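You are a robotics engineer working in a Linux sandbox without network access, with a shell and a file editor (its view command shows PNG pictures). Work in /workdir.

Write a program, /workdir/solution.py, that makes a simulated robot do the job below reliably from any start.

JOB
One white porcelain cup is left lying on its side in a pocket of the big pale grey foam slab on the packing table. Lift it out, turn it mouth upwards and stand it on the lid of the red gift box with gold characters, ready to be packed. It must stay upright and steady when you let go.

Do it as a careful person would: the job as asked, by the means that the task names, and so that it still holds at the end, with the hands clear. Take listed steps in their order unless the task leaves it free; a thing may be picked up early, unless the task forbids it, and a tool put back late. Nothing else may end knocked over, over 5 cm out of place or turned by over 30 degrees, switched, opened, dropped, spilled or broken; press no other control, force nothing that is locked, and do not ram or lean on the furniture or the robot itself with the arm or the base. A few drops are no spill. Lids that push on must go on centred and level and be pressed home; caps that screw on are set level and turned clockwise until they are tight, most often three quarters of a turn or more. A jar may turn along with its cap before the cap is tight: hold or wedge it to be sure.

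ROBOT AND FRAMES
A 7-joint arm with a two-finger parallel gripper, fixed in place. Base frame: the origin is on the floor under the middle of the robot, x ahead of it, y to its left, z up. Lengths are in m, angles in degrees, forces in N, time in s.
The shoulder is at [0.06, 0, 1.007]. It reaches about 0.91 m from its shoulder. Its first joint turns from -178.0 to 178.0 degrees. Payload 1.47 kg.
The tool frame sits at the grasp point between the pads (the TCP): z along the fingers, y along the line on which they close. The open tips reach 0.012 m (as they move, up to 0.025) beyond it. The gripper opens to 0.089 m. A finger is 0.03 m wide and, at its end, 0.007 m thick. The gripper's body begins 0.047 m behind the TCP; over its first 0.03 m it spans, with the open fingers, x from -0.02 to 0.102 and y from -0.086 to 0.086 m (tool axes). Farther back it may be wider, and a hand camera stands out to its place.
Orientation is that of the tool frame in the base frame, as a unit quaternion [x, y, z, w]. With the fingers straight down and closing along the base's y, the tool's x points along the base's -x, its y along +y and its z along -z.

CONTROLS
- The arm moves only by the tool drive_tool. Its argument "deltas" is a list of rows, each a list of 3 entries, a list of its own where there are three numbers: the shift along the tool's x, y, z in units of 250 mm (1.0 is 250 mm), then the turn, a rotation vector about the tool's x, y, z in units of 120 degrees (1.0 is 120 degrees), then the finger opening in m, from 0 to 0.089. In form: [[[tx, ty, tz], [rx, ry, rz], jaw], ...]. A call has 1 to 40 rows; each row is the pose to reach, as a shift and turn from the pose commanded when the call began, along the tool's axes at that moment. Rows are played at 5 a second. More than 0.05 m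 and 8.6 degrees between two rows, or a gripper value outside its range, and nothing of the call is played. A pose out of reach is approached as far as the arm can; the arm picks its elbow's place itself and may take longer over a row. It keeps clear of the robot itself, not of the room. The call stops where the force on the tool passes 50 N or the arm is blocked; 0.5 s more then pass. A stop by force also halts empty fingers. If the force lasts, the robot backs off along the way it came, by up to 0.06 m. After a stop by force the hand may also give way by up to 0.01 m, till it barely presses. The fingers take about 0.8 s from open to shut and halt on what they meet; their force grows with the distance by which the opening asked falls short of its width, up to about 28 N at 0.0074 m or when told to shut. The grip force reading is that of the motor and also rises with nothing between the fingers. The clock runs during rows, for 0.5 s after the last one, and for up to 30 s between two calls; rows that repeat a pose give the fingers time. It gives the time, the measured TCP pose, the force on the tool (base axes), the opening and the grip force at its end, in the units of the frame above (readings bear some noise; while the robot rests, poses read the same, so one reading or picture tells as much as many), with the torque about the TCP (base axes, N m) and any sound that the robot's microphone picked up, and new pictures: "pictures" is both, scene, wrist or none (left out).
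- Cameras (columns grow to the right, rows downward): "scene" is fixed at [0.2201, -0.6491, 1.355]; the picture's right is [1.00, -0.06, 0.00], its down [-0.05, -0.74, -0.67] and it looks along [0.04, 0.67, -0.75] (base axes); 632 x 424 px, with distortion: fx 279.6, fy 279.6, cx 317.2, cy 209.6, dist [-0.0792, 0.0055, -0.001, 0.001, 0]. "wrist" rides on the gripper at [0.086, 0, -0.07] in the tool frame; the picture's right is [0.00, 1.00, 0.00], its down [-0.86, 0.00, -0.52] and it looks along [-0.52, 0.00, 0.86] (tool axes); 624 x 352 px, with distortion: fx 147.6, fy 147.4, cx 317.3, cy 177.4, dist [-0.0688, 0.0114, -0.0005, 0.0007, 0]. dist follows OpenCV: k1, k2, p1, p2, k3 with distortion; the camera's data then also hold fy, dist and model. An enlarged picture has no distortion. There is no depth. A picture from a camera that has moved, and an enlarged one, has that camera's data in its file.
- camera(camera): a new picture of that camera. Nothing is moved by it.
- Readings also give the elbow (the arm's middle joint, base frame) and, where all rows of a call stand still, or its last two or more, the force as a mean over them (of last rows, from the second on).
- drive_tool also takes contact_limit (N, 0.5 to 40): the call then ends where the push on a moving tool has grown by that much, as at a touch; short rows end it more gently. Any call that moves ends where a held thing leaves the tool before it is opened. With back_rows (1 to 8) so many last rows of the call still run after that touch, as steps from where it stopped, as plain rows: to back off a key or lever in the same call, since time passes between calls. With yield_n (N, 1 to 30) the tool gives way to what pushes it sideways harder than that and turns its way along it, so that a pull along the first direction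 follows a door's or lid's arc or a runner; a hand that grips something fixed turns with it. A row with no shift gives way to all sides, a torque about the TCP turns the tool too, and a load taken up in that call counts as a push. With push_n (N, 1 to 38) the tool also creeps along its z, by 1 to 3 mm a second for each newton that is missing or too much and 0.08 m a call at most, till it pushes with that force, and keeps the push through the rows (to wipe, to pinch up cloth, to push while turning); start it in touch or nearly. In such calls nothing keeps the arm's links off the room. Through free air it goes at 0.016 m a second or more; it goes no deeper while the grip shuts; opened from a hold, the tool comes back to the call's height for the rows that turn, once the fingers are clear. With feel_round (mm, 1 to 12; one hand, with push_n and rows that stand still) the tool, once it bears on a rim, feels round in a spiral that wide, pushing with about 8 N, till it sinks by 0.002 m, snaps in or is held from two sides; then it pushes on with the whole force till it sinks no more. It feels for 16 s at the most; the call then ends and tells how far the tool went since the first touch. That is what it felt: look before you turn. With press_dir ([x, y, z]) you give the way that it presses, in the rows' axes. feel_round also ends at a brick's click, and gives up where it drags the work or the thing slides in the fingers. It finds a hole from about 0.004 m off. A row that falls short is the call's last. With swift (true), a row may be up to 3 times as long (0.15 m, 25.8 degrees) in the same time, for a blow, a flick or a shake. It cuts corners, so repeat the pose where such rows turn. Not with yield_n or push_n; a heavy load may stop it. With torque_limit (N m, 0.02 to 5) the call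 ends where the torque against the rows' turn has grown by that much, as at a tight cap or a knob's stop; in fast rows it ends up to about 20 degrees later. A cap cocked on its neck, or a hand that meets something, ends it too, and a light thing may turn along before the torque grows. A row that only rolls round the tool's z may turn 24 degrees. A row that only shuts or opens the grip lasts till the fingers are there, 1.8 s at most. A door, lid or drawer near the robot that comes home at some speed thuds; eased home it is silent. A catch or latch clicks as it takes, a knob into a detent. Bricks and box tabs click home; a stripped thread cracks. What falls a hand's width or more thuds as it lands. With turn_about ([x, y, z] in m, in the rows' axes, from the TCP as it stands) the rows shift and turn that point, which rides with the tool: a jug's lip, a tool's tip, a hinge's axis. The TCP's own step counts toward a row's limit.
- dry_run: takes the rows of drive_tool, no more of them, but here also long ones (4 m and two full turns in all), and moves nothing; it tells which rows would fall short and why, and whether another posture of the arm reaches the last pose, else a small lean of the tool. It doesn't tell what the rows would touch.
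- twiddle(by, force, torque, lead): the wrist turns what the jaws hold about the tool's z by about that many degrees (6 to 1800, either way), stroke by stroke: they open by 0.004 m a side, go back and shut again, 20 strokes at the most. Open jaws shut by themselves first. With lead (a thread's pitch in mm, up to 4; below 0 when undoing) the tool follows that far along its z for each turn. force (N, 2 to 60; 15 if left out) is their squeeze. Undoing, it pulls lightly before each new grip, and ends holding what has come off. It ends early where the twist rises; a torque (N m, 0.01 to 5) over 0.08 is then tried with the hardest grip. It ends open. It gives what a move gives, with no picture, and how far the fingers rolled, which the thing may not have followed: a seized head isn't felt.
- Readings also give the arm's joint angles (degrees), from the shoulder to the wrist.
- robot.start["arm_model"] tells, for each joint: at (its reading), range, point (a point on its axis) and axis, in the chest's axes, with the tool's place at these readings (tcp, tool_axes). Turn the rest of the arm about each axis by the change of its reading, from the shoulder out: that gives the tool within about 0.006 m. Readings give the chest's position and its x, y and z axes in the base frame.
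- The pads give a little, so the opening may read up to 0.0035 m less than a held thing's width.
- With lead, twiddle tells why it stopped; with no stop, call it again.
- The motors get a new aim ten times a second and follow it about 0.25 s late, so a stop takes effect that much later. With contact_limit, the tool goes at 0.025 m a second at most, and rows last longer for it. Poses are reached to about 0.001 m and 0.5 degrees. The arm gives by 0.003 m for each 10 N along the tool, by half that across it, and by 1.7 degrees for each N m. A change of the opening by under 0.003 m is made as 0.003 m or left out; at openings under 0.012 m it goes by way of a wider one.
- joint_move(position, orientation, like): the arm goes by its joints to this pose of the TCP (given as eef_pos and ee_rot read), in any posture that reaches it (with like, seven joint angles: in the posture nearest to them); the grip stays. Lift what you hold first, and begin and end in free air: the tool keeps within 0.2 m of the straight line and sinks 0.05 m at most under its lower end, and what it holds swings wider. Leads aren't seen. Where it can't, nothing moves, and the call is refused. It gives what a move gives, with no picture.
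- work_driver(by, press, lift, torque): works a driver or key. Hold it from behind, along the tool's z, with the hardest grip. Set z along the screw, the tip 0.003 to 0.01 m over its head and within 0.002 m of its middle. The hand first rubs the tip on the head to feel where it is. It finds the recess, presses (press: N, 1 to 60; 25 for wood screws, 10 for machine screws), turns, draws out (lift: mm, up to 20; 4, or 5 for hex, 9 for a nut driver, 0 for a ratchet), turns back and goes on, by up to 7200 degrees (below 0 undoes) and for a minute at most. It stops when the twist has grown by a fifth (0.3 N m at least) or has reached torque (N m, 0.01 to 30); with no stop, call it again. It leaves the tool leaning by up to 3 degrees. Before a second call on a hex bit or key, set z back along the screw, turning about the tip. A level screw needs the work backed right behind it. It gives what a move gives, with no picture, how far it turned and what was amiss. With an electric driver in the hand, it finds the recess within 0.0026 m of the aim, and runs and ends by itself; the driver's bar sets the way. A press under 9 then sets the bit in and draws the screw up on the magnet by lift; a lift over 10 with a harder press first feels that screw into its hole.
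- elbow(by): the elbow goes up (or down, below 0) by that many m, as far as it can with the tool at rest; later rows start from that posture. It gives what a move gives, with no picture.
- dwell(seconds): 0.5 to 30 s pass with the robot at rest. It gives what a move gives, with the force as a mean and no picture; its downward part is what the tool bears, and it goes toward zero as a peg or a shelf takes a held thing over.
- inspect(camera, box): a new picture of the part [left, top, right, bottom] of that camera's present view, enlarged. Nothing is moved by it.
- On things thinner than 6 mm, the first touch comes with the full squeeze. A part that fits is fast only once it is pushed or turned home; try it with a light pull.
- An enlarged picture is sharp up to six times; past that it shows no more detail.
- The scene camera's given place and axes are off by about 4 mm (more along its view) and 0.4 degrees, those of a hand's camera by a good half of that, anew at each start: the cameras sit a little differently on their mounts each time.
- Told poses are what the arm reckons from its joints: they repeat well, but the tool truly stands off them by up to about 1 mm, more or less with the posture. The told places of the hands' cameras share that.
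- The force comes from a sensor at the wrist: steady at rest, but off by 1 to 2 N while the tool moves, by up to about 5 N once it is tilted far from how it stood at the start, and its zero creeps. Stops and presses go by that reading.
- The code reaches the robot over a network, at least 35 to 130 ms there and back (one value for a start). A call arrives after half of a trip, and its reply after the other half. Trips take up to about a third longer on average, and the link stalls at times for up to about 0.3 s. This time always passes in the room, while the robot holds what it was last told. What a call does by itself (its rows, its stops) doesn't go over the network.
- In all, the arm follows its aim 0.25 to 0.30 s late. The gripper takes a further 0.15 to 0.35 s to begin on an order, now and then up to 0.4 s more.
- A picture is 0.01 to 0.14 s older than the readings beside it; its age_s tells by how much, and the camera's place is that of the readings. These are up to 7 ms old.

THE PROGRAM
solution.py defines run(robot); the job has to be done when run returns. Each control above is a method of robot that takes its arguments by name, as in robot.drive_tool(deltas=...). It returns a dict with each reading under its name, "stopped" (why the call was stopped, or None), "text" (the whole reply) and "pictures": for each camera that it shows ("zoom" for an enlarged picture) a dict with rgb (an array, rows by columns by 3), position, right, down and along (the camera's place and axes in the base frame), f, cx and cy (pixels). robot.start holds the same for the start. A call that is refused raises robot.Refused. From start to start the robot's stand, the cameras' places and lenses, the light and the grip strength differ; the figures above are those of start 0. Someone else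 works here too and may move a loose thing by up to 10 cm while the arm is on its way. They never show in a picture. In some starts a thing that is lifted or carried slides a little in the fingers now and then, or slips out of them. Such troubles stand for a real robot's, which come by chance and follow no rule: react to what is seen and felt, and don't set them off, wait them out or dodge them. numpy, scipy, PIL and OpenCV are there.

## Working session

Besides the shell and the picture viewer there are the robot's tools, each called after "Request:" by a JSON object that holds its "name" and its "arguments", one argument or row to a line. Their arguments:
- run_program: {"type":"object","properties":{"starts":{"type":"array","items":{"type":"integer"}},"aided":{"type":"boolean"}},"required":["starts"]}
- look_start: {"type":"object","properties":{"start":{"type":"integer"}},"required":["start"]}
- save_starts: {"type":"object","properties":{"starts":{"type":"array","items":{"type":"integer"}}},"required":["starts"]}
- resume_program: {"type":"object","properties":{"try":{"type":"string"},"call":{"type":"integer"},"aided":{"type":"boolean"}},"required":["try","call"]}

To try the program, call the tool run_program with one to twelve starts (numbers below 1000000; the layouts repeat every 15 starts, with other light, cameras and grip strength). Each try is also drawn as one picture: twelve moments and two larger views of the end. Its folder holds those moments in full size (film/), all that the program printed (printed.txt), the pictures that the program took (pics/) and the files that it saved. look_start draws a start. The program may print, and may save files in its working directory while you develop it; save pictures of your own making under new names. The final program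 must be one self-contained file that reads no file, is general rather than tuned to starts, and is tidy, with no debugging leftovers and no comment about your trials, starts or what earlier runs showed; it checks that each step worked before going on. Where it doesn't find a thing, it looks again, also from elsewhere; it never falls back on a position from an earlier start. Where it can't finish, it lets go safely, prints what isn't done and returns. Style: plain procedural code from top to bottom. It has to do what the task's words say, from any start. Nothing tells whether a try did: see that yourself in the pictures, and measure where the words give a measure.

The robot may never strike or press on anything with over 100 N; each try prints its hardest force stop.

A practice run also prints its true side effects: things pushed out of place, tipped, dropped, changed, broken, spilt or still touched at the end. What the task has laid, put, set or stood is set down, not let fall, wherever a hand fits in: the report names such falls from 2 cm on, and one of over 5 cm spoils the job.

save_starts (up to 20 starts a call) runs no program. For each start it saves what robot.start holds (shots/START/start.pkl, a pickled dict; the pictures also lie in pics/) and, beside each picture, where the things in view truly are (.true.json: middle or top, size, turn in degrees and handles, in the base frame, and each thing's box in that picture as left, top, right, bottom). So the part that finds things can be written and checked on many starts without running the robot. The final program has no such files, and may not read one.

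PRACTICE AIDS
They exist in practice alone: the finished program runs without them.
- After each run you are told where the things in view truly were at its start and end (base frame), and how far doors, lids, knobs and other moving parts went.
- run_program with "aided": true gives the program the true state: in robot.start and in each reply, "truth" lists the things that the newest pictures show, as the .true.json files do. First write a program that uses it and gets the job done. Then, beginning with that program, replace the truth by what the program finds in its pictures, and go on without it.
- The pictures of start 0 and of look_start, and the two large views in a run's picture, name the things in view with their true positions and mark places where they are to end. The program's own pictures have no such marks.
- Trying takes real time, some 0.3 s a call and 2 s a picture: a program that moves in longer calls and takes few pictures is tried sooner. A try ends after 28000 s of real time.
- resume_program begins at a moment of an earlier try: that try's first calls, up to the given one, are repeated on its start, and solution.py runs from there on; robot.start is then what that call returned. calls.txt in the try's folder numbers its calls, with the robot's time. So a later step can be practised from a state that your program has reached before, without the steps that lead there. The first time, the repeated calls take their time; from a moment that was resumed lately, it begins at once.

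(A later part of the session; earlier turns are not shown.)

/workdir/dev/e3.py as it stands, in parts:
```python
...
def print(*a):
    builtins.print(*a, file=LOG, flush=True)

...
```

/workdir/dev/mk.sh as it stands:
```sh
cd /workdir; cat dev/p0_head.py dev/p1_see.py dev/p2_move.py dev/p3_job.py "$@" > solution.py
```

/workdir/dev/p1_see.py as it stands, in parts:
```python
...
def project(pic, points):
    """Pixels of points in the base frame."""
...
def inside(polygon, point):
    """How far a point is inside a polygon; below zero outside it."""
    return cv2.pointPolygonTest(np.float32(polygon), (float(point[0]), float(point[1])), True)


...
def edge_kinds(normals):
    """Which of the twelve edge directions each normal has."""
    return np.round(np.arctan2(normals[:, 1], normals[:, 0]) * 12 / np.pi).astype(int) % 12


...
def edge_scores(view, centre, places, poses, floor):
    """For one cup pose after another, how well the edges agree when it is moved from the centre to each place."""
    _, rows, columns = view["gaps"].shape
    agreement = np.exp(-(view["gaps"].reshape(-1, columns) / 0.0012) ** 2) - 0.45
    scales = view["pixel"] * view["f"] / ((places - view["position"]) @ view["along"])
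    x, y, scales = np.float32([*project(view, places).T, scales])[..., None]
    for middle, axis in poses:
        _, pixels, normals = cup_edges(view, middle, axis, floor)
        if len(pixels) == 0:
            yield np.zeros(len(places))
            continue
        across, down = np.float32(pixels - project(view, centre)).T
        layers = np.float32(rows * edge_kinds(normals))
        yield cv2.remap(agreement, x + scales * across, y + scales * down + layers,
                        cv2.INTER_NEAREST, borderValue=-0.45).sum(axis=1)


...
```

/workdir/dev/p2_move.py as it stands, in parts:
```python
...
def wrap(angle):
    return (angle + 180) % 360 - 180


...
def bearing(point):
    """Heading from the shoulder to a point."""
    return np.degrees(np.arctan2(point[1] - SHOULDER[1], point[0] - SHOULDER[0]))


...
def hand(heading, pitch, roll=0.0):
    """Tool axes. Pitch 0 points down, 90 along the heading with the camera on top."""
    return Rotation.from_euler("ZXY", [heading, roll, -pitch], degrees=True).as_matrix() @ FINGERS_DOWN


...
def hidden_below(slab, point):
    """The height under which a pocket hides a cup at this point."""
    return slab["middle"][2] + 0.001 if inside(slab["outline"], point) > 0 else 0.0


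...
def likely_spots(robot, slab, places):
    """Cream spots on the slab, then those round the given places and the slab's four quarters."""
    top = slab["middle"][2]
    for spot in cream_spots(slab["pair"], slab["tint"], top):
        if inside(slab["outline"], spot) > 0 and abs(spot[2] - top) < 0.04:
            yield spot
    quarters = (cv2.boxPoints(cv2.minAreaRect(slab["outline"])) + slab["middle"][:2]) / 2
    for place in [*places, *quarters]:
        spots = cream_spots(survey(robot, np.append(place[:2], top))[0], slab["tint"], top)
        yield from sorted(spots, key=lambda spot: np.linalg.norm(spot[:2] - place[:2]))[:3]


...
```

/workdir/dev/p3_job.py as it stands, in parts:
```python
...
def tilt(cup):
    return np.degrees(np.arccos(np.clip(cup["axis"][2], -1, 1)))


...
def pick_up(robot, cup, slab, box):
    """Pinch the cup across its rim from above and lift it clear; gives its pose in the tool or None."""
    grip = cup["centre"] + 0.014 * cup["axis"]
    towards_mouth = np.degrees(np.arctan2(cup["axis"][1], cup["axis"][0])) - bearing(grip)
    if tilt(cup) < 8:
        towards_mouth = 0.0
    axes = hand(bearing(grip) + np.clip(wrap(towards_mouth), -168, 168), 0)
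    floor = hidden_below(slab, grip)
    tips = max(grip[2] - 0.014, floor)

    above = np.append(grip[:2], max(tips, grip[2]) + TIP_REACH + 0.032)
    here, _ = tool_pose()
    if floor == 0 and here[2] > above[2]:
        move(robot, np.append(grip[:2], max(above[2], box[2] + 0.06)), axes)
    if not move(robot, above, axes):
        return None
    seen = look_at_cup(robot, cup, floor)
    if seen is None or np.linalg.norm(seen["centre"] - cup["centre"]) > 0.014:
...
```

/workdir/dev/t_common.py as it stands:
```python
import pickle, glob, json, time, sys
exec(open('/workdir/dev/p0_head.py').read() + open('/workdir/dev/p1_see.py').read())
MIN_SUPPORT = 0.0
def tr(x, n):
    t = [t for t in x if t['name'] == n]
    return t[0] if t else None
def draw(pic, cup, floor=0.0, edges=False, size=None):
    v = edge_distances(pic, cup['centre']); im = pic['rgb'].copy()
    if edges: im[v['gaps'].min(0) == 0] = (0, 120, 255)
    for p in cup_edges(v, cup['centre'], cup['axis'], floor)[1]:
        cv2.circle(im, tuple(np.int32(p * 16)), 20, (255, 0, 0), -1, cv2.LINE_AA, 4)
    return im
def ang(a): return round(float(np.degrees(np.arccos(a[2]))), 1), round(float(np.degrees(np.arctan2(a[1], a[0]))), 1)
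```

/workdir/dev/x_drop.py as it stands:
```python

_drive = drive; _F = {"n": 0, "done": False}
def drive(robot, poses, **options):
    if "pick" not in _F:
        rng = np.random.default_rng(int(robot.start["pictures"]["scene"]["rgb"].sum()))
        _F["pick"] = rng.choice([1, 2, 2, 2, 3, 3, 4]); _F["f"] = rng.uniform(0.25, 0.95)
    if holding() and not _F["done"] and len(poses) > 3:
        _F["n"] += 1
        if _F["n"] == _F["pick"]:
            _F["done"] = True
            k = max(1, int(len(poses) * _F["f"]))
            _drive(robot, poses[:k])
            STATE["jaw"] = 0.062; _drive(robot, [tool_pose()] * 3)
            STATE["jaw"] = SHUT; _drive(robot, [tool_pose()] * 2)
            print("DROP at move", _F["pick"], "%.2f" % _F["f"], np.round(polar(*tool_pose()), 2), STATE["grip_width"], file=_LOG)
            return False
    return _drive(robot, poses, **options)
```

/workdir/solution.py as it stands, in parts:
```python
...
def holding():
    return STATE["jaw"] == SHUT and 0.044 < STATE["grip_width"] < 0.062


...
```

Request:
{"name": "run_program", "arguments": {
  "starts": [0,1,3,4,6,7,10,11],
  "aided": true
}}

```text
start 0: the program ran to its end; ended at 400 s after 207 calls; force stops 0; side effects: white cup was dropped, not set down; porcelain cup was let fall 9 cm into its place; picture: runs/011_start0/film.png
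truly, at the start (base frame, m): porcelain cup middle [0.721, -0.259, 0.803], turned 115.0 degrees; small gift box lid middle [0.41, -0.622, 0.837], turned -135.0 degrees; foam insert middle [0.655, -0.309, 0.778], turned -45.0 degrees
truly, at the end (base frame, m): porcelain cup middle [0.631, -0.385, 0.823], turned -19.0 degrees; small gift box lid middle [0.41, -0.622, 0.837], turned -135.0 degrees; foam insert middle [0.656, -0.309, 0.778], turned -45.0 degrees; pressed tea button middle [0.605, -0.64, 0.761], turned -135.0 degrees; clay teapot lid middle [0.915, -0.544, 0.807], turned -135.0 degrees; tea dish middle [0.594, -0.65, 0.759], turned -135.0 degrees; pressed tea button middle [0.583, -0.661, 0.761], turned -135.0 degrees; clay teapot middle [0.92, -0.552, 0.777], turned 119.0 degrees; tea scale tare button middle [1.01, -0.211, 0.769], slid to -0.0 (shut 0.0, open 0.002); cork stopper middle [0.985, -0.513, 0.816], turned -135.0 degrees; small gift box middle [0.41, -0.622, 0.798], turned -135.0 degrees; tea caddy middle [0.985, -0.513, 0.782], turned -135.0 degrees
truly, parts that move: tea scale tare button slides from 0 (shut) to 2 (open) mm: -0 at the start, -0 to -0 on the way, -0 at the end; dial turns from 0 (shut) to 355 (open) degrees: 0 at the start, 0 to 0 on the way, 0 at the end
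Not done: the cup could not be stood on the lid.

start 1: the program ran to its end; ended at 145 s after 71 calls; force stops 0; side effects: none; picture: runs/011_start1/film.png
truly, at the start (base frame, m): porcelain cup middle [0.685, -0.224, 0.803], turned 115.0 degrees; small gift box lid middle [0.375, -0.587, 0.837], turned -135.0 degrees; foam insert middle [0.62, -0.273, 0.778], turned -45.0 degrees
truly, at the end (base frame, m): porcelain cup middle [0.376, -0.594, 0.867], turned -30.0 degrees; small gift box lid middle [0.375, -0.587, 0.837], turned -135.0 degrees; small gift box middle [0.375, -0.587, 0.798], turned -135.0 degrees; tasting bowl middle [0.46, -0.728, 0.773], turned -135.0 degrees; pressed tea button middle [0.548, -0.626, 0.761], turned -135.0 degrees; tea dish middle [0.559, -0.615, 0.759], turned -135.0 degrees; pressed tea button middle [0.569, -0.604, 0.761], turned -135.0 degrees; worn gift box lid middle [0.701, -0.775, 0.82], turned -133.0 degrees; worn gift box middle [0.701, -0.775, 0.789], turned -133.0 degrees
truly, parts that move: tea scale tare button slides from 0 (shut) to 2 (open) mm: -0 at the start, -0 to -0 on the way, -0 at the end; dial turns from 0 (shut) to 355 (open) degrees: 0 at the start, 0 to 0 on the way, 0 at the end
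Done: the cup stands mouth up on the lid.

start 3: the program ran to its end; ended at 385 s after 211 calls; force stops 0; side effects: white cup was dropped, not set down; porcelain cup was let fall 8 cm into its place; picture: runs/011_start3/film.png
truly, at the start (base frame, m): porcelain cup middle [0.721, -0.259, 0.803], turned 115.0 degrees; small gift box lid middle [0.41, -0.622, 0.837], turned -135.0 degrees
truly, at the end (base frame, m): porcelain cup middle [0.569, -0.461, 0.823], turned -27.0 degrees; small gift box lid middle [0.41, -0.622, 0.837], turned -135.0 degrees; foam insert middle [0.655, -0.309, 0.778], turned -45.0 degrees; pressed tea button middle [0.605, -0.64, 0.761], turned -135.0 degrees; tea dish middle [0.594, -0.65, 0.759], turned -135.0 degrees; pressed tea button middle [0.583, -0.661, 0.761], turned -135.0 degrees; small gift box middle [0.41, -0.622, 0.798], turned -135.0 degrees; clay teapot lid middle [0.915, -0.544, 0.807], turned -135.0 degrees; clay teapot middle [0.92, -0.552, 0.777], turned 119.0 degrees; tasting bowl middle [0.495, -0.764, 0.773], turned -135.0 degrees; teapot lid middle [0.854, -0.699, 0.812], turned -63.0 degrees; cork stopper middle [0.985, -0.513, 0.816], turned -135.0 degrees; teapot middle [0.861, -0.705, 0.779], turned 138.0 degrees; tea caddy middle [0.985, -0.513, 0.782], turned -135.0 degrees
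truly, parts that move: tea scale tare button slides from 0 (shut) to 2 (open) mm: -0 at the start, -0 to -0 on the way, -0 at the end; dial turns from 0 (shut) to 355 (open) degrees: 0 at the start, 0 to 0 on the way, 0 at the end
Not done: the cup could not be stood on the lid.

start 4: the program ran to its end; ended at 151 s after 72 calls; force stops 0; side effects: none; picture: runs/011_start4/film.png
truly, at the start (base frame, m): porcelain cup middle [0.685, -0.224, 0.803], turned 115.0 degrees; small gift box lid middle [0.375, -0.587, 0.837], turned -135.0 degrees; foam insert middle [0.62, -0.273, 0.778], turned -45.0 degrees
truly, at the end (base frame, m): porcelain cup middle [0.373, -0.589, 0.867], turned 91.0 degrees; small gift box lid middle [0.375, -0.587, 0.837], turned -135.0 degrees; small gift box middle [0.375, -0.587, 0.798], turned -135.0 degrees; tasting bowl middle [0.46, -0.728, 0.773], turned -135.0 degrees; pressed tea button middle [0.548, -0.626, 0.761], turned -135.0 degrees; tea dish middle [0.559, -0.615, 0.759], turned -135.0 degrees; pressed tea button middle [0.569, -0.604, 0.761], turned -135.0 degrees; tea cup middle [0.531, -0.884, 0.767], turned -135.0 degrees; dial middle [0.036, -0.813, 0.798], turned to 0.0 degrees (shut 0.0, open 355.0); worn gift box lid middle [0.701, -0.775, 0.82], turned -133.0 degrees
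truly, parts that move: tea scale tare button slides from 0 (shut) to 2 (open) mm: -0 at the start, -0 to -0 on the way, -0 at the end; turntable key slides from 0 (shut) to 2 (open) mm: -0 at the start, -0 to -0 on the way, -0 at the end; dial turns from 0 (shut) to 355 (open) degrees: 0 at the start, 0 to 0 on the way, 0 at the end
Done: the cup stands mouth up on the lid.

start 6: the program ran to its end; ended at 146 s after 72 calls; force stops 0; side effects: none; picture: runs/011_start6/film.png
truly, at the start (base frame, m): porcelain cup middle [0.721, -0.259, 0.803], turned 115.0 degrees; small gift box lid middle [0.41, -0.622, 0.837], turned -135.0 degrees
truly, at the end (base frame, m): porcelain cup middle [0.409, -0.626, 0.867], turned -18.0 degrees; small gift box lid middle [0.41, -0.622, 0.837], turned -135.0 degrees; tasting bowl middle [0.495, -0.764, 0.773], turned -135.0 degrees; pressed tea button middle [0.583, -0.661, 0.761], turned -135.0 degrees; tea dish middle [0.594, -0.65, 0.759], turned -135.0 degrees; pressed tea button middle [0.605, -0.64, 0.761], turned -135.0 degrees; tea cup middle [0.566, -0.919, 0.767], turned -135.0 degrees; worn gift box lid middle [0.736, -0.81, 0.82], turned -133.0 degrees
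truly, parts that move: tea scale tare button slides from 0 (shut) to 2 (open) mm: -0 at the start, -0 to -0 on the way, -0 at the end; dial turns from 0 (shut) to 355 (open) degrees: 0 at the start, 0 to 0 on the way, 0 at the end; turntable key slides from 0 (shut) to 2 (open) mm: -0 at the start, -0 to -0 on the way, -0 at the end
Done: the cup stands mouth up on the lid.

start 7: the program ran to its end; ended at 142 s after 71 calls; force stops 0; side effects: none; picture: runs/011_start7/film.png
truly, at the start (base frame, m): porcelain cup middle [0.685, -0.224, 0.803], turned 115.0 degrees; small gift box lid middle [0.375, -0.587, 0.837], turned -135.0 degrees; small gift box middle [0.375, -0.587, 0.798], turned -135.0 degrees
truly, at the end (base frame, m): porcelain cup middle [0.373, -0.587, 0.867], turned -29.0 degrees; small gift box lid middle [0.375, -0.587, 0.837], turned -135.0 degrees; small gift box middle [0.375, -0.587, 0.798], turned -135.0 degrees; tasting bowl middle [0.46, -0.728, 0.773], turned -135.0 degrees; pressed tea button middle [0.548, -0.626, 0.761], turned -135.0 degrees; tea dish middle [0.559, -0.615, 0.759], turned -135.0 degrees; pressed tea button middle [0.569, -0.604, 0.761], turned -135.0 degrees; worn gift box lid middle [0.701, -0.775, 0.82], turned -133.0 degrees; worn gift box middle [0.701, -0.775, 0.789], turned -133.0 degrees
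truly, parts that move: tea scale tare button slides from 0 (shut) to 2 (open) mm: -0 at the start, -0 to -0 on the way, -0 at the end; dial turns from 0 (shut) to 355 (open) degrees: 0 at the start, 0 to 0 on the way, 0 at the end
Done: the cup stands mouth up on the lid.

start 10: the program ran to its end; ended at 231 s after 113 calls; force stops 0; side effects: none; picture: runs/011_start10/film.png
truly, at the start (base frame, m): porcelain cup middle [0.65, -0.259, 0.803], turned 115.0 degrees; small gift box lid middle [0.339, -0.622, 0.837], turned -135.0 degrees; foam insert middle [0.585, -0.309, 0.778], turned -45.0 degrees
truly, at the end (base frame, m): porcelain cup middle [0.34, -0.622, 0.867], turned -30.0 degrees; small gift box lid middle [0.339, -0.622, 0.837], turned -135.0 degrees; small gift box middle [0.339, -0.622, 0.798], turned -135.0 degrees; tasting bowl middle [0.424, -0.764, 0.773], turned -135.0 degrees; pressed tea button middle [0.513, -0.661, 0.761], turned -135.0 degrees; tea dish middle [0.523, -0.651, 0.759], turned -135.0 degrees; pressed tea button middle [0.534, -0.64, 0.761], turned -135.0 degrees; tea cup middle [0.495, -0.919, 0.767], turned -135.0 degrees; worn gift box lid middle [0.665, -0.81, 0.82], turned -133.0 degrees; worn gift box middle [0.665, -0.81, 0.789], turned -133.0 degrees; foam insert middle [0.585, -0.309, 0.778], turned -45.0 degrees
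truly, parts that move: tea scale tare button slides from 0 (shut) to 2 (open) mm: -0 at the start, -0 to -0 on the way, -0 at the end; turntable key slides from 0 (shut) to 2 (open) mm: -0 at the start, -0 to -0 on the way, -0 at the end; dial turns from 0 (shut) to 355 (open) degrees: 0 at the start, 0 to 0 on the way, 0 at the end; turntable plate turns from 0 (shut) to 360 (open) degrees: -0 at the start, -0 to -0 on the way, -0 at the end
Done: the cup stands mouth up on the lid.

start 11: the program ran to its end; ended at 145 s after 74 calls; force stops 0; side effects: none; picture: runs/011_start11/film.png
truly, at the start (base frame, m): porcelain cup middle [0.65, -0.259, 0.803], turned 115.0 degrees; small gift box lid middle [0.34, -0.622, 0.837], turned -135.0 degrees
truly, at the end (base frame, m): porcelain cup middle [0.342, -0.621, 0.867], turned 96.0 degrees; small gift box lid middle [0.34, -0.622, 0.837], turned -135.0 degrees; small gift box middle [0.34, -0.622, 0.798], turned -135.0 degrees; tasting bowl middle [0.424, -0.764, 0.773], turned -135.0 degrees; pressed tea button middle [0.513, -0.661, 0.761], turned -135.0 degrees; tea dish middle [0.523, -0.65, 0.759], turned -135.0 degrees; pressed tea button middle [0.534, -0.64, 0.761], turned -135.0 degrees; tea cup middle [0.495, -0.919, 0.767], turned -135.0 degrees; worn gift box lid middle [0.666, -0.81, 0.82], turned -133.0 degrees; worn gift box middle [0.666, -0.81, 0.789], turned -133.0 degrees
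truly, parts that move: tea scale tare button slides from 0 (shut) to 2 (open) mm: -0 at the start, -0 to -0 on the way, -0 at the end; dial turns from 0 (shut) to 355 (open) degrees: 0 at the start, 0 to 0 on the way, 0 at the end; turntable key slides from 0 (shut) to 2 (open) mm: -0 at the start, -0 to -0 on the way, -0 at the end
Done: the cup stands mouth up on the lid.
```

```bash
cd /workdir; for s in 0 3; do echo == $s; grep -A22 DROP runs/011_start$s/log.txt | grep -vE "measure_slab|travel True|fit_box \[ 0.4.*z 1.07" | cut -c1-250; done; echo == 10; grep -A60 DROP runs/011_start10/log.txt | sed -E 's/\| w.*cpu/cpu/' | cut -c1-200
```

```text
== 0
DROP at move 3 0.52 [  0.67 -33.46   0.94  -0.24  82.88   1.4 ] 0.0348
 64.4 move False | w 0.0348 z 0.9378 Fz 0.8 cpu 0.0 ([-87.0, 97.0, 89.0, 118.6, 2.4, -65.6, -94.5], None, '[ 0.522 -0.489  0.937]') ([0.634, -0.381, 0.823], 0)
 64.4 carry_to_box None | w 0.0348 z 0.9378 Fz 0.8 cpu 0.0  ([0.634, -0.381, 0.823], 0)
 70.9 let_go None | w 0.078 z 0.9823 Fz 1.0 cpu 0.0  ([0.634, -0.381, 0.823], 0)
 77.5 cream_spots ([ 0.635 -0.383  0.839]) | w 0.0888 z 1.0773 Fz 0.4 cpu 0.0  ([0.634, -0.381, 0.823], 0)
 85.5 fit_cup {centre:[ 0.634 -0.383  0.827] axis:[-0.029 -0.     1.   ] support:0.856} | w 0.0888 z 0.9369 Fz 0.2 cpu 16.9  ([0.634, -0.381, 0.823], 0)
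104.4 fit_cup {centre:[ 0.636 -0.385  0.827] axis:[-0.011 -0.007  1.   ] support:0.963} | w 0.0888 z 0.8928 Fz 0.1 cpu 1.1  ([0.634, -0.381, 0.823], 0)
113.1 lower_to_touch False | w 0.0699 z 0.846 Fz 0.2 cpu 0.0  ([0.634, -0.381, 0.823], 0)
116.8 fit_cup {centre:[ 0.635 -0.385  0.848] axis:[0.009 0.009 1.   ] support:0.898} | w 0.0537 z 0.8659 Fz -0.2 cpu 0.8  ([0.633, -0.382, 0.845], 0)
116.8 look_at_held {centre:[0.001 0.001 0.018] axis:[ 0.003 -0.01  -1.   ]} | w 0.0537 z 0.8659 Fz -0.2 cpu 0.8  ([0.633, -0.382, 0.845], 0)
116.8 pick_up {centre:[0.001 0.001 0.018] axis:[ 0.003 -0.01  -1.   ]} | w 0.0537 z 0.8659 Fz -0.2 cpu 2.0  ([0.633, -0.382, 0.845], 0)
122.9 fit_box [ 0.412 -0.627  0.849 46.204] | w 0.0537 z 0.9406 Fz 0.0 cpu 0.3  ([0.49, -0.456, 0.919], 1)
126.3 move False | w 0.0537 z 0.9242 Fz -0.2 cpu 0.0 ([-57.3, 66.6, -10.3, 20.5, 10.3, 93.0, -16.6], None, '[ 0.412 -0.625  0.923]') ([0.423, -0.6, 0.903], 1)
126.3 carry_to_box None | w 0.0537 z 0.9242 Fz -0.2 cpu 0.4  ([0.423, -0.6, 0.903], 1)
148.0 lower_to_touch True | w 0.0537 z 0.8419 Fz 1.2 cpu 0.0  ([0.633, -0.382, 0.821], 0)
152.9 let_go None | w 0.0777 z 0.8877 Fz 0.1 cpu 0.0  ([0.633, -0.382, 0.823], 0)
152.9 put_back None | w 0.0777 z 0.8877 Fz 0.1 cpu 0.1  ([0.633, -0.382, 0.823], 0)
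== 3
DROP at move 3 0.74 [  0.67 -42.75   0.94   0.28  82.17  -1.13] 0.0349
 62.9 move False | w 0.0349 z 0.9361 Fz -0.5 cpu 0.0 ([-93.9, 77.8, 74.6, 119.4, 3.1, -64.9, -73.5], None, '[ 0.519 -0.49   0.937]') ([0.564, -0.464, 0.823], 0)
 62.9 carry_to_box None | w 0.0349 z 0.9361 Fz -0.5 cpu 0.0  ([0.564, -0.464, 0.823], 0)
 69.6 let_go None | w 0.0779 z 0.981 Fz -0.5 cpu 0.0  ([0.564, -0.464, 0.823], 0)
 75.9 cream_spots ([ 0.561 -0.465  0.834]) | w 0.0888 z 1.0773 Fz -0.1 cpu 0.1  ([0.564, -0.464, 0.823], 0)
 84.2 fit_cup {centre:[ 0.564 -0.461  0.826] axis:[-0.038  0.013  0.999] support:0.853} | w 0.0888 z 0.9315 Fz -0.1 cpu 17.1  ([0.564, -0.464, 0.823], 0)
103.2 fit_cup {centre:[ 0.565 -0.463  0.828] axis:[-0.013  0.01   1.   ] support:0.954} | w 0.0888 z 0.8915 Fz 0.0 cpu 1.0  ([0.564, -0.464, 0.823], 0)
111.2 lower_to_touch False | w 0.0699 z 0.8467 Fz -0.1 cpu 0.0  ([0.564, -0.464, 0.823], 0)
114.8 fit_cup {centre:[ 0.566 -0.46   0.847] axis:[-0.008  0.001  1.   ] support:0.924} | w 0.054 z 0.8658 Fz -0.6 cpu 1.1  ([0.565, -0.463, 0.843], 0)
114.8 look_at_held {centre:[ 0.001 -0.002  0.019] axis:[-0.003  0.008 -1.   ]} | w 0.054 z 0.8658 Fz -0.6 cpu 1.1  ([0.565, -0.463, 0.843], 0)
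114.8 pick_up {centre:[ 0.001 -0.002  0.019] axis:[-0.003  0.008 -1.   ]} | w 0.054 z 0.8658 Fz -0.6 cpu 2.2  ([0.565, -0.463, 0.843], 0)
119.8 fit_box [ 0.408 -0.623  0.849 45.209] | w 0.054 z 0.9383 Fz -0.4 cpu 0.4  ([0.491, -0.462, 0.915], 1)
123.4 move False | w 0.054 z 0.9255 Fz -0.6 cpu 0.0 ([-57.4, 66.5, -10.9, 20.6, 9.6, 93.2, -16.5], None, '[ 0.406 -0.623  0.925]') ([0.418, -0.608, 0.903], 0)
123.4 carry_to_box None | w 0.054 z 0.9255 Fz -0.6 cpu 0.5  ([0.418, -0.608, 0.903], 0)
144.5 lower_to_touch True | w 0.054 z 0.8437 Fz 1.2 cpu 0.0  ([0.565, -0.463, 0.821], 0)
149.5 let_go None | w 0.0777 z 0.8879 Fz -0.1 cpu 0.0  ([0.566, -0.463, 0.823], 0)
149.5 put_back None | w 0.0777 z 0.8879 Fz -0.1 cpu 0.1  ([0.566, -0.463, 0.823], 0)
== 10
DROP at move 3 0.84 [  0.66 -49.98   0.93  -0.09  83.97   1.03] 0.0351
 63.3 move False cpu 0.0 ([-90.2, 58.3, 52.2, 120.5, -0.6, -66.6, -41.4], None, '[ 0.474 -0.52   0.932]') ([0.496, -0.519, 0.823], 0)
 63.3 carry_to_box None cpu 0.0  ([0.496, -0.519, 0.823], 0)
 69.9 let_go None cpu 0.0  ([0.496, -0.519, 0.823], 0)
 77.5 travel True cpu 0.0  ([0.496, -0.519, 0.823], 0)
 80.2 measure_slab {middle:[ 0.591 -0.311  0.807] tint:[ 0.047 -0.03 ]} cpu 0.3  ([0.496, -0.519, 0.823], 0)
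 80.2 fit_box [ 0.345 -0.624  0.843 45.147] cpu 0.8  ([0.496, -0.519, 0.823], 0)
 80.2 cream_spots ([ 0.495 -0.523  0.828],[ 0.882 -0.242  0.783]) cpu 0.1  ([0.496, -0.519, 0.823], 0)
 82.9 travel True cpu 0.0  ([0.496, -0.519, 0.823], 0)
 85.5 cream_spots ([ 0.788 -0.206  0.824],[ 0.427 -0.765  0.793],[ 0.457 -0.68   0.759],[ 0.707 -0.393  0.878]) cpu 0.1  ([0.496, -0.519, 0.823], 0)
 92.8 fit_cup None cpu 15.7  ([0.496, -0.519, 0.823], 0)
115.5 fit_cup None cpu 15.4  ([0.496, -0.519, 0.823], 0)
136.6 travel True cpu 0.0  ([0.496, -0.519, 0.823], 0)
140.0 cream_spots ([ 0.    -0.853  0.788],[ 0.564 -0.587  0.749]) cpu 0.1  ([0.496, -0.519, 0.823], 0)
147.9 fit_cup None cpu 15.8  ([0.496, -0.519, 0.823], 0)
168.7 travel True cpu 0.0  ([0.496, -0.519, 0.823], 0)
171.4 cream_spots ([ 0.501 -0.528  0.823],[ 0.459 -0.534  0.772]) cpu 0.0  ([0.496, -0.519, 0.823], 0)
178.6 fit_cup {centre:[ 0.499 -0.521  0.82 ] axis:[-0.012  0.028  1.   ] support:0.866} cpu 14.3  ([0.496, -0.519, 0.823], 0)
192.6 fit_cup {centre:[ 0.498 -0.521  0.82 ] axis:[0.003 0.009 1.   ] support:0.969} cpu 0.7  ([0.496, -0.519, 0.823], 0)
200.5 lower_to_touch False cpu 0.0  ([0.496, -0.519, 0.823], 0)
204.1 fit_cup {centre:[ 0.499 -0.519  0.839] axis:[0.002 0.012 1.   ] support:0.886} cpu 0.7  ([0.496, -0.517, 0.842], 1)
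204.1 look_at_held {centre:[-0.    -0.001  0.02 ] axis:[-0.005 -0.003 -1.   ]} cpu 0.7  ([0.496, -0.517, 0.842], 1)
204.1 pick_up {centre:[-0.    -0.001  0.02 ] axis:[-0.005 -0.003 -1.   ]} cpu 1.5  ([0.496, -0.517, 0.842], 1)
208.5 fit_box [ 0.342 -0.623  0.845 44.693] cpu 0.2  ([0.45, -0.491, 0.917], 1)
212.0 box_in_place True cpu 0.0  ([0.34, -0.621, 0.903], 0)
212.0 fit_cup {centre:[ 0.342 -0.623  0.9  ] axis:[-0.001 -0.006  1.   ] support:0.892} cpu 1.0  ([0.34, -0.621, 0.903], 0)
212.0 look_at_held {centre:[-0.001 -0.001  0.02 ] axis:[-0.001 -0.002 -1.   ]} cpu 1.0  ([0.34, -0.621, 0.903], 0)
212.0 carry_to_box ({centre:[-0.001 -0.001  0.02 ] axis:[-0.001 -0.002 -1.   ]},[ 0.342 -0.623  0.845 44.693]) cpu 1.2  ([0.34, -0.621, 0.903], 0)
223.9 lower_to_touch True cpu 0.0  ([0.34, -0.622, 0.867], 1)
229.4 let_go None cpu 0.0  ([0.34, -0.622, 0.867], 0)
229.4 set_down [ 0.342 -0.623  0.864] cpu 0.0  ([0.34, -0.622, 0.867], 0)
231.1 move False cpu 0.0 ([-58.6, 60.6, -33.7, 23.8, 29.3, 98.8, -26.3], None, '[ 0.342 -0.624  0.999]') ([0.34, -0.622, 0.867], 0)
231.1 fit_cup {centre:[ 0.343 -0.624  0.865] axis:[-0.02  0.02  1.  ] support:0.916} cpu 2.2  ([0.34, -0.622, 0.867], 0)
231.1 stays_standing True cpu 2.2  ([0.34, -0.622, 0.867], 0)
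```

```bash
cd /workdir; python3 - <<'EOF'
s=open('dev/p3_job.py').read()
old=s[s.index('    towards_mouth = np.degrees'):s.index('    floor = hidden_below(slab, grip)')]
new='''    if tilt(cup) < 8:
        axes = hand(bearing(grip), 15)      # a hand that hangs straight down reaches less far
    else:
        towards_mouth = wrap(np.degrees(np.arctan2(cup["axis"][1], cup["axis"][0])) - bearing(grip))
        axes = hand(bearing(grip) + np.clip(towards_mouth, -168, 168), 0)
'''
s=s.replace(old,new)
open('dev/p3_job.py','w').write(s)
s=open('dev/p2_move.py').read()
s=s.replace('if inside(slab["outline"], spot) > 0 and abs(spot[2] - top) < 0.04:','if inside(slab["outline"], spot) > -0.02 and -0.015 < spot[2] - top < 0.045:')
open('dev/p2_move.py','w').write(s)
s=open('dev/p1_see.py').read()
s=s.replace('''        across, down = np.float32(pixels - project(view, centre)).T
        layers = np.float32(rows * edge_kinds(normals))
        yield cv2.remap(agreement, x + scales * across, y + scales * down + layers,
                        cv2.INTER_NEAREST, borderValue=-0.45).sum(axis=1)
''','''        across, down = np.float32(pixels[::2] - project(view, centre)).T[..., None]
        layers = np.float32(rows * edge_kinds(normals[::2]))[:, None]
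        yield 2 * cv2.remap(agreement, x + scales * across, y + scales * down + layers,
                            cv2.INTER_NEAREST, borderValue=-0.45).sum(axis=0)
''')
s=s.replace("x, y, scales = np.float32([*project(view, places).T, scales])[..., None]","x, y, scales = np.float32([*project(view, places).T, scales])")
open('dev/p1_see.py','w').write(s)
EOF
NONEG=1 python3 dev/t7.py 'runs/011_*' 'runs/010_start[56]' 'runs/009_start3[2-7]'
```

```text
010_start5/ n=3 d 0.1mm 0.5deg sup 0.82->0.76 [ 0.51  -0.583  0.775](158.0, -79.2) -> [ 0.51  -0.583  0.775](157.5, -79.6) t6.4
010_start6/ n=1 d 1.6mm 1.5deg sup 0.94->0.97 [ 0.722 -0.256  0.802](85.5, 45.7) -> [ 0.723 -0.255  0.803](84.0, 45.4) t0.4
010_start6/ n=3 d 10.8mm 145.2deg sup 0.73->0.80 [ 0.724 -0.251  0.826](164.6, -136.1) -> [ 0.72  -0.25   0.816](23.8, -80.4) t5.4
011_start4/ n=1 d 1.5mm 12.0deg sup 0.95->0.91 [ 0.696 -0.226  0.821](44.9, -125.6) -> [ 0.697 -0.227  0.822](55.5, -133.1) t0.3
011_start6/ n=3 d 1.7mm 7.0deg sup 0.81->0.85 [ 0.718 -0.249  0.816](23.7, -61.6) -> [ 0.718 -0.249  0.817](29.2, -71.2) t5.9
113 same ['same 3 4.8', 'same 1 0.4', 'same 1 0.6', 'same 1 0.5', 'same 2 0.7', 'same 3 5.4']
```

```bash
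cd /workdir; sh dev/mk.sh dev/p9_log.py dev/x_drop.py; python3 -c "import ast;ast.parse(open('solution.py').read())"
```

```text
(no output)
```

Request:
{"name": "run_program", "arguments": {
  "starts": [0,3,12,13,14,15,18],
  "aided": true
}}

```text
start 0: the program ran to its end; ended at 124 s after 72 calls; force stops 0; side effects: none; picture: runs/012_start0/film.png
truly, at the start (base frame, m): porcelain cup middle [0.721, -0.259, 0.803], turned 115.0 degrees; small gift box lid middle [0.41, -0.622, 0.837], turned -135.0 degrees; foam insert middle [0.655, -0.309, 0.778], turned -45.0 degrees
truly, at the end (base frame, m): porcelain cup middle [0.408, -0.624, 0.867], turned -30.0 degrees; small gift box lid middle [0.41, -0.622, 0.837], turned -135.0 degrees; small gift box middle [0.41, -0.622, 0.798], turned -135.0 degrees; tasting bowl middle [0.495, -0.764, 0.773], turned -135.0 degrees; pressed tea button middle [0.583, -0.661, 0.761], turned -135.0 degrees; tea dish middle [0.594, -0.65, 0.759], turned -135.0 degrees; pressed tea button middle [0.605, -0.64, 0.761], turned -135.0 degrees; tea cup middle [0.566, -0.919, 0.767], turned -135.0 degrees; worn gift box lid middle [0.736, -0.81, 0.82], turned -133.0 degrees
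truly, parts that move: tea scale tare button slides from 0 (shut) to 2 (open) mm: -0 at the start, -0 to -0 on the way, -0 at the end; dial turns from 0 (shut) to 355 (open) degrees: 0 at the start, 0 to 0 on the way, 0 at the end
Done: the cup stands mouth up on the lid.

start 3: the program ran to its end; ended at 119 s after 71 calls; force stops 0; side effects: none; picture: runs/012_start3/film.png
truly, at the start (base frame, m): porcelain cup middle [0.721, -0.259, 0.803], turned 115.0 degrees; small gift box lid middle [0.41, -0.622, 0.837], turned -135.0 degrees
truly, at the end (base frame, m): porcelain cup middle [0.407, -0.625, 0.867], turned -29.0 degrees; small gift box lid middle [0.41, -0.622, 0.837], turned -135.0 degrees; tasting bowl middle [0.495, -0.764, 0.773], turned -135.0 degrees; pressed tea button middle [0.583, -0.661, 0.761], turned -135.0 degrees; tea dish middle [0.594, -0.65, 0.759], turned -135.0 degrees; pressed tea button middle [0.605, -0.64, 0.761], turned -135.0 degrees; tea cup middle [0.566, -0.919, 0.767], turned -135.0 degrees; worn gift box lid middle [0.736, -0.81, 0.82], turned -133.0 degrees
truly, parts that move: tea scale tare button slides from 0 (shut) to 2 (open) mm: -0 at the start, -0 to -0 on the way, -0 at the end; dial turns from 0 (shut) to 355 (open) degrees: 0 at the start, 0 to 0 on the way, 0 at the end
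Done: the cup stands mouth up on the lid.

start 12: the program ran to its end; ended at 127 s after 74 calls; force stops 0; side effects: none; picture: runs/012_start12/film.png
truly, at the start (base frame, m): porcelain cup middle [0.65, -0.259, 0.803], turned 115.0 degrees; small gift box lid middle [0.339, -0.622, 0.837], turned -135.0 degrees; foam insert middle [0.585, -0.309, 0.778], turned -45.0 degrees; small gift box middle [0.339, -0.622, 0.798], turned -135.0 degrees
truly, at the end (base frame, m): porcelain cup middle [0.337, -0.62, 0.867], turned 121.0 degrees; small gift box lid middle [0.339, -0.622, 0.837], turned -135.0 degrees; tasting bowl middle [0.424, -0.764, 0.773], turned -135.0 degrees; pressed tea button middle [0.513, -0.661, 0.761], turned -135.0 degrees; tea dish middle [0.523, -0.651, 0.759], turned -135.0 degrees; pressed tea button middle [0.534, -0.64, 0.761], turned -135.0 degrees; tea cup middle [0.495, -0.919, 0.767], turned -135.0 degrees; worn gift box lid middle [0.665, -0.81, 0.82], turned -133.0 degrees
truly, parts that move: tea scale tare button slides from 0 (shut) to 2 (open) mm: -0 at the start, -0 to -0 on the way, -0 at the end; dial turns from 0 (shut) to 355 (open) degrees: 0 at the start, 0 to 0 on the way, 0 at the end; turntable key slides from 0 (shut) to 2 (open) mm: -0 at the start, -0 to -0 on the way, -0 at the end
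Done: the cup stands mouth up on the lid.

start 13: the program ran to its end; ended at 124 s after 74 calls; force stops 0; side effects: none; picture: runs/012_start13/film.png
truly, at the start (base frame, m): porcelain cup middle [0.65, -0.259, 0.803], turned 115.0 degrees; small gift box lid middle [0.34, -0.622, 0.837], turned -135.0 degrees; foam insert middle [0.585, -0.309, 0.778], turned -45.0 degrees; small gift box middle [0.34, -0.622, 0.798], turned -135.0 degrees
truly, at the end (base frame, m): porcelain cup middle [0.336, -0.624, 0.867], turned -30.0 degrees; small gift box lid middle [0.34, -0.622, 0.837], turned -135.0 degrees; tasting bowl middle [0.424, -0.764, 0.773], turned -135.0 degrees; pressed tea button middle [0.513, -0.661, 0.761], turned -135.0 degrees; tea dish middle [0.523, -0.65, 0.759], turned -135.0 degrees; pressed tea button middle [0.534, -0.64, 0.761], turned -135.0 degrees; tea cup middle [0.495, -0.919, 0.767], turned -135.0 degrees; worn gift box lid middle [0.666, -0.81, 0.82], turned -133.0 degrees; dial middle [0.0, -0.849, 0.798], turned to 0.0 degrees (shut 0.0, open 355.0); worn gift box middle [0.666, -0.81, 0.789], turned -133.0 degrees
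truly, parts that move: tea scale tare button slides from 0 (shut) to 2 (open) mm: -0 at the start, -0 to -0 on the way, -0 at the end; dial turns from 0 (shut) to 355 (open) degrees: 0 at the start, 0 to 0 on the way, 0 at the end
Done: the cup stands mouth up on the lid.

start 14: the program ran to its end; ended at 140 s after 74 calls; force stops 0; side effects: none; picture: runs/012_start14/film.png
truly, at the start (base frame, m): porcelain cup middle [0.65, -0.259, 0.803], turned 115.0 degrees; small gift box lid middle [0.339, -0.622, 0.837], turned -135.0 degrees; small gift box middle [0.339, -0.622, 0.798], turned -135.0 degrees; foam insert middle [0.585, -0.309, 0.778], turned -45.0 degrees
truly, at the end (base frame, m): porcelain cup middle [0.335, -0.624, 0.867], turned 151.0 degrees; small gift box lid middle [0.339, -0.622, 0.837], turned -135.0 degrees; tasting bowl middle [0.424, -0.764, 0.773], turned -135.0 degrees; pressed tea button middle [0.513, -0.661, 0.761], turned -135.0 degrees; tea dish middle [0.523, -0.651, 0.759], turned -135.0 degrees; pressed tea button middle [0.534, -0.64, 0.761], turned -135.0 degrees; tea cup middle [0.495, -0.919, 0.767], turned -135.0 degrees; worn gift box lid middle [0.665, -0.81, 0.82], turned -133.0 degrees; dial middle [0.0, -0.849, 0.798], turned to 0.0 degrees (shut 0.0, open 355.0)
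truly, parts that move: tea scale tare button slides from 0 (shut) to 2 (open) mm: -0 at the start, -0 to -0 on the way, -0 at the end; dial turns from 0 (shut) to 355 (open) degrees: 0 at the start, 0 to 0 on the way, 0 at the end; turntable key slides from 0 (shut) to 2 (open) mm: -0 at the start, -0 to -0 on the way, -0 at the end
Done: the cup stands mouth up on the lid.

start 15: the program ran to its end; ended at 120 s after 70 calls; force stops 0; side effects: none; picture: runs/012_start15/film.png
truly, at the start (base frame, m): porcelain cup middle [0.721, -0.259, 0.803], turned 115.0 degrees; small gift box lid middle [0.41, -0.622, 0.837], turned -135.0 degrees
truly, at the end (base frame, m): porcelain cup middle [0.409, -0.626, 0.867], turned -107.0 degrees; small gift box lid middle [0.41, -0.622, 0.837], turned -135.0 degrees; tasting bowl middle [0.495, -0.764, 0.773], turned -135.0 degrees; pressed tea button middle [0.583, -0.661, 0.761], turned -135.0 degrees; tea dish middle [0.594, -0.65, 0.759], turned -135.0 degrees; pressed tea button middle [0.605, -0.64, 0.761], turned -135.0 degrees; tea cup middle [0.566, -0.919, 0.767], turned -135.0 degrees; worn gift box lid middle [0.736, -0.81, 0.82], turned -133.0 degrees
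truly, parts that move: tea scale tare button slides from 0 (shut) to 2 (open) mm: -0 at the start, -0 to -0 on the way, -0 at the end; dial turns from 0 (shut) to 355 (open) degrees: 0 at the start, 0 to 0 on the way, 0 at the end
Done: the cup stands mouth up on the lid.

start 18: the program ran to its end; ended at 122 s after 74 calls; force stops 0; side effects: none; picture: runs/012_start18/film.png
truly, at the start (base frame, m): porcelain cup middle [0.721, -0.259, 0.803], turned 115.0 degrees; small gift box lid middle [0.41, -0.622, 0.837], turned -135.0 degrees; foam insert middle [0.655, -0.309, 0.778], turned -45.0 degrees; small gift box middle [0.41, -0.622, 0.798], turned -135.0 degrees
truly, at the end (base frame, m): porcelain cup middle [0.405, -0.63, 0.867], turned 56.0 degrees; small gift box lid middle [0.41, -0.622, 0.837], turned -135.0 degrees; tasting bowl middle [0.495, -0.764, 0.773], turned -135.0 degrees; pressed tea button middle [0.583, -0.661, 0.761], turned -135.0 degrees; tea dish middle [0.594, -0.65, 0.759], turned -135.0 degrees; pressed tea button middle [0.605, -0.64, 0.761], turned -135.0 degrees; tea cup middle [0.566, -0.919, 0.767], turned -135.0 degrees; worn gift box lid middle [0.736, -0.81, 0.82], turned -133.0 degrees; dial middle [0.071, -0.849, 0.798], turned to 0.0 degrees (shut 0.0, open 355.0)
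truly, parts that move: tea scale tare button slides from 0 (shut) to 2 (open) mm: -0 at the start, -0 to -0 on the way, -0 at the end; dial turns from 0 (shut) to 355 (open) degrees: 0 at the start, 0 to 0 on the way, 0 at the end
Done: the cup stands mouth up on the lid.
```

```bash
cd /workdir; python3 - <<'EOF'
import pickle
modes=['box+','blank','nobox','box-','cupoff','nospot','notouch','boxin','boxout']
m={int(pickle.load(open(f'shots/{s}/start.pkl','rb'))['pictures']['scene']['rgb'].sum()):modes[s] for s in range(9)}
open('dev/x_fault.py','w').write('''

_M = %r; _S = {}
def _once(name):
    if _S.get("mode") == name and not _S.get("used"):
        _S["used"] = True; print("FAULT", name, file=_LOG); return True
    return False
_fs, _fb, _fbx, _fc, _cs, _lt = find_slab, find_box, fit_box, find_cup, cream_spots, lower_to_touch
def find_slab(robot, pics):
    _S.setdefault("mode", _M.get(int(robot.start["pictures"]["scene"]["rgb"].sum())))
    return _fs(robot, [] if _once("blank") else pics)
def fit_box(*a, **k):
    return None if _once("nobox") else _fbx(*a, **k)
def find_box(robot, pics):
    b = _fb(robot, pics)
    for n, d in (("box+", [.07, .07, 0, 15]), ("box-", [-.07, -.07, 0, -20]), ("boxin", [-.06, .07, 0, 0]), ("boxout", [.06, -.07, 0, 10])):
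        if _once(n): b = b + d
    return b
def find_cup(*a):
    c = _fc(*a)
    if _once("cupoff"): c = {**c, "centre": c["centre"] + [-.04, -.05, 0]}
    return c
def cream_spots(*a):
    return [] if _once("nospot") else _cs(*a)
def lower_to_touch(robot, z):
    r = _lt(robot, z)
    return False if holding() and _once("notouch") else r
''' % m)
EOF
sh dev/mk.sh dev/p9_log.py dev/x_fault.py; python3 -c "import ast;ast.parse(open('solution.py').read())"
```

```text
(no output)
```

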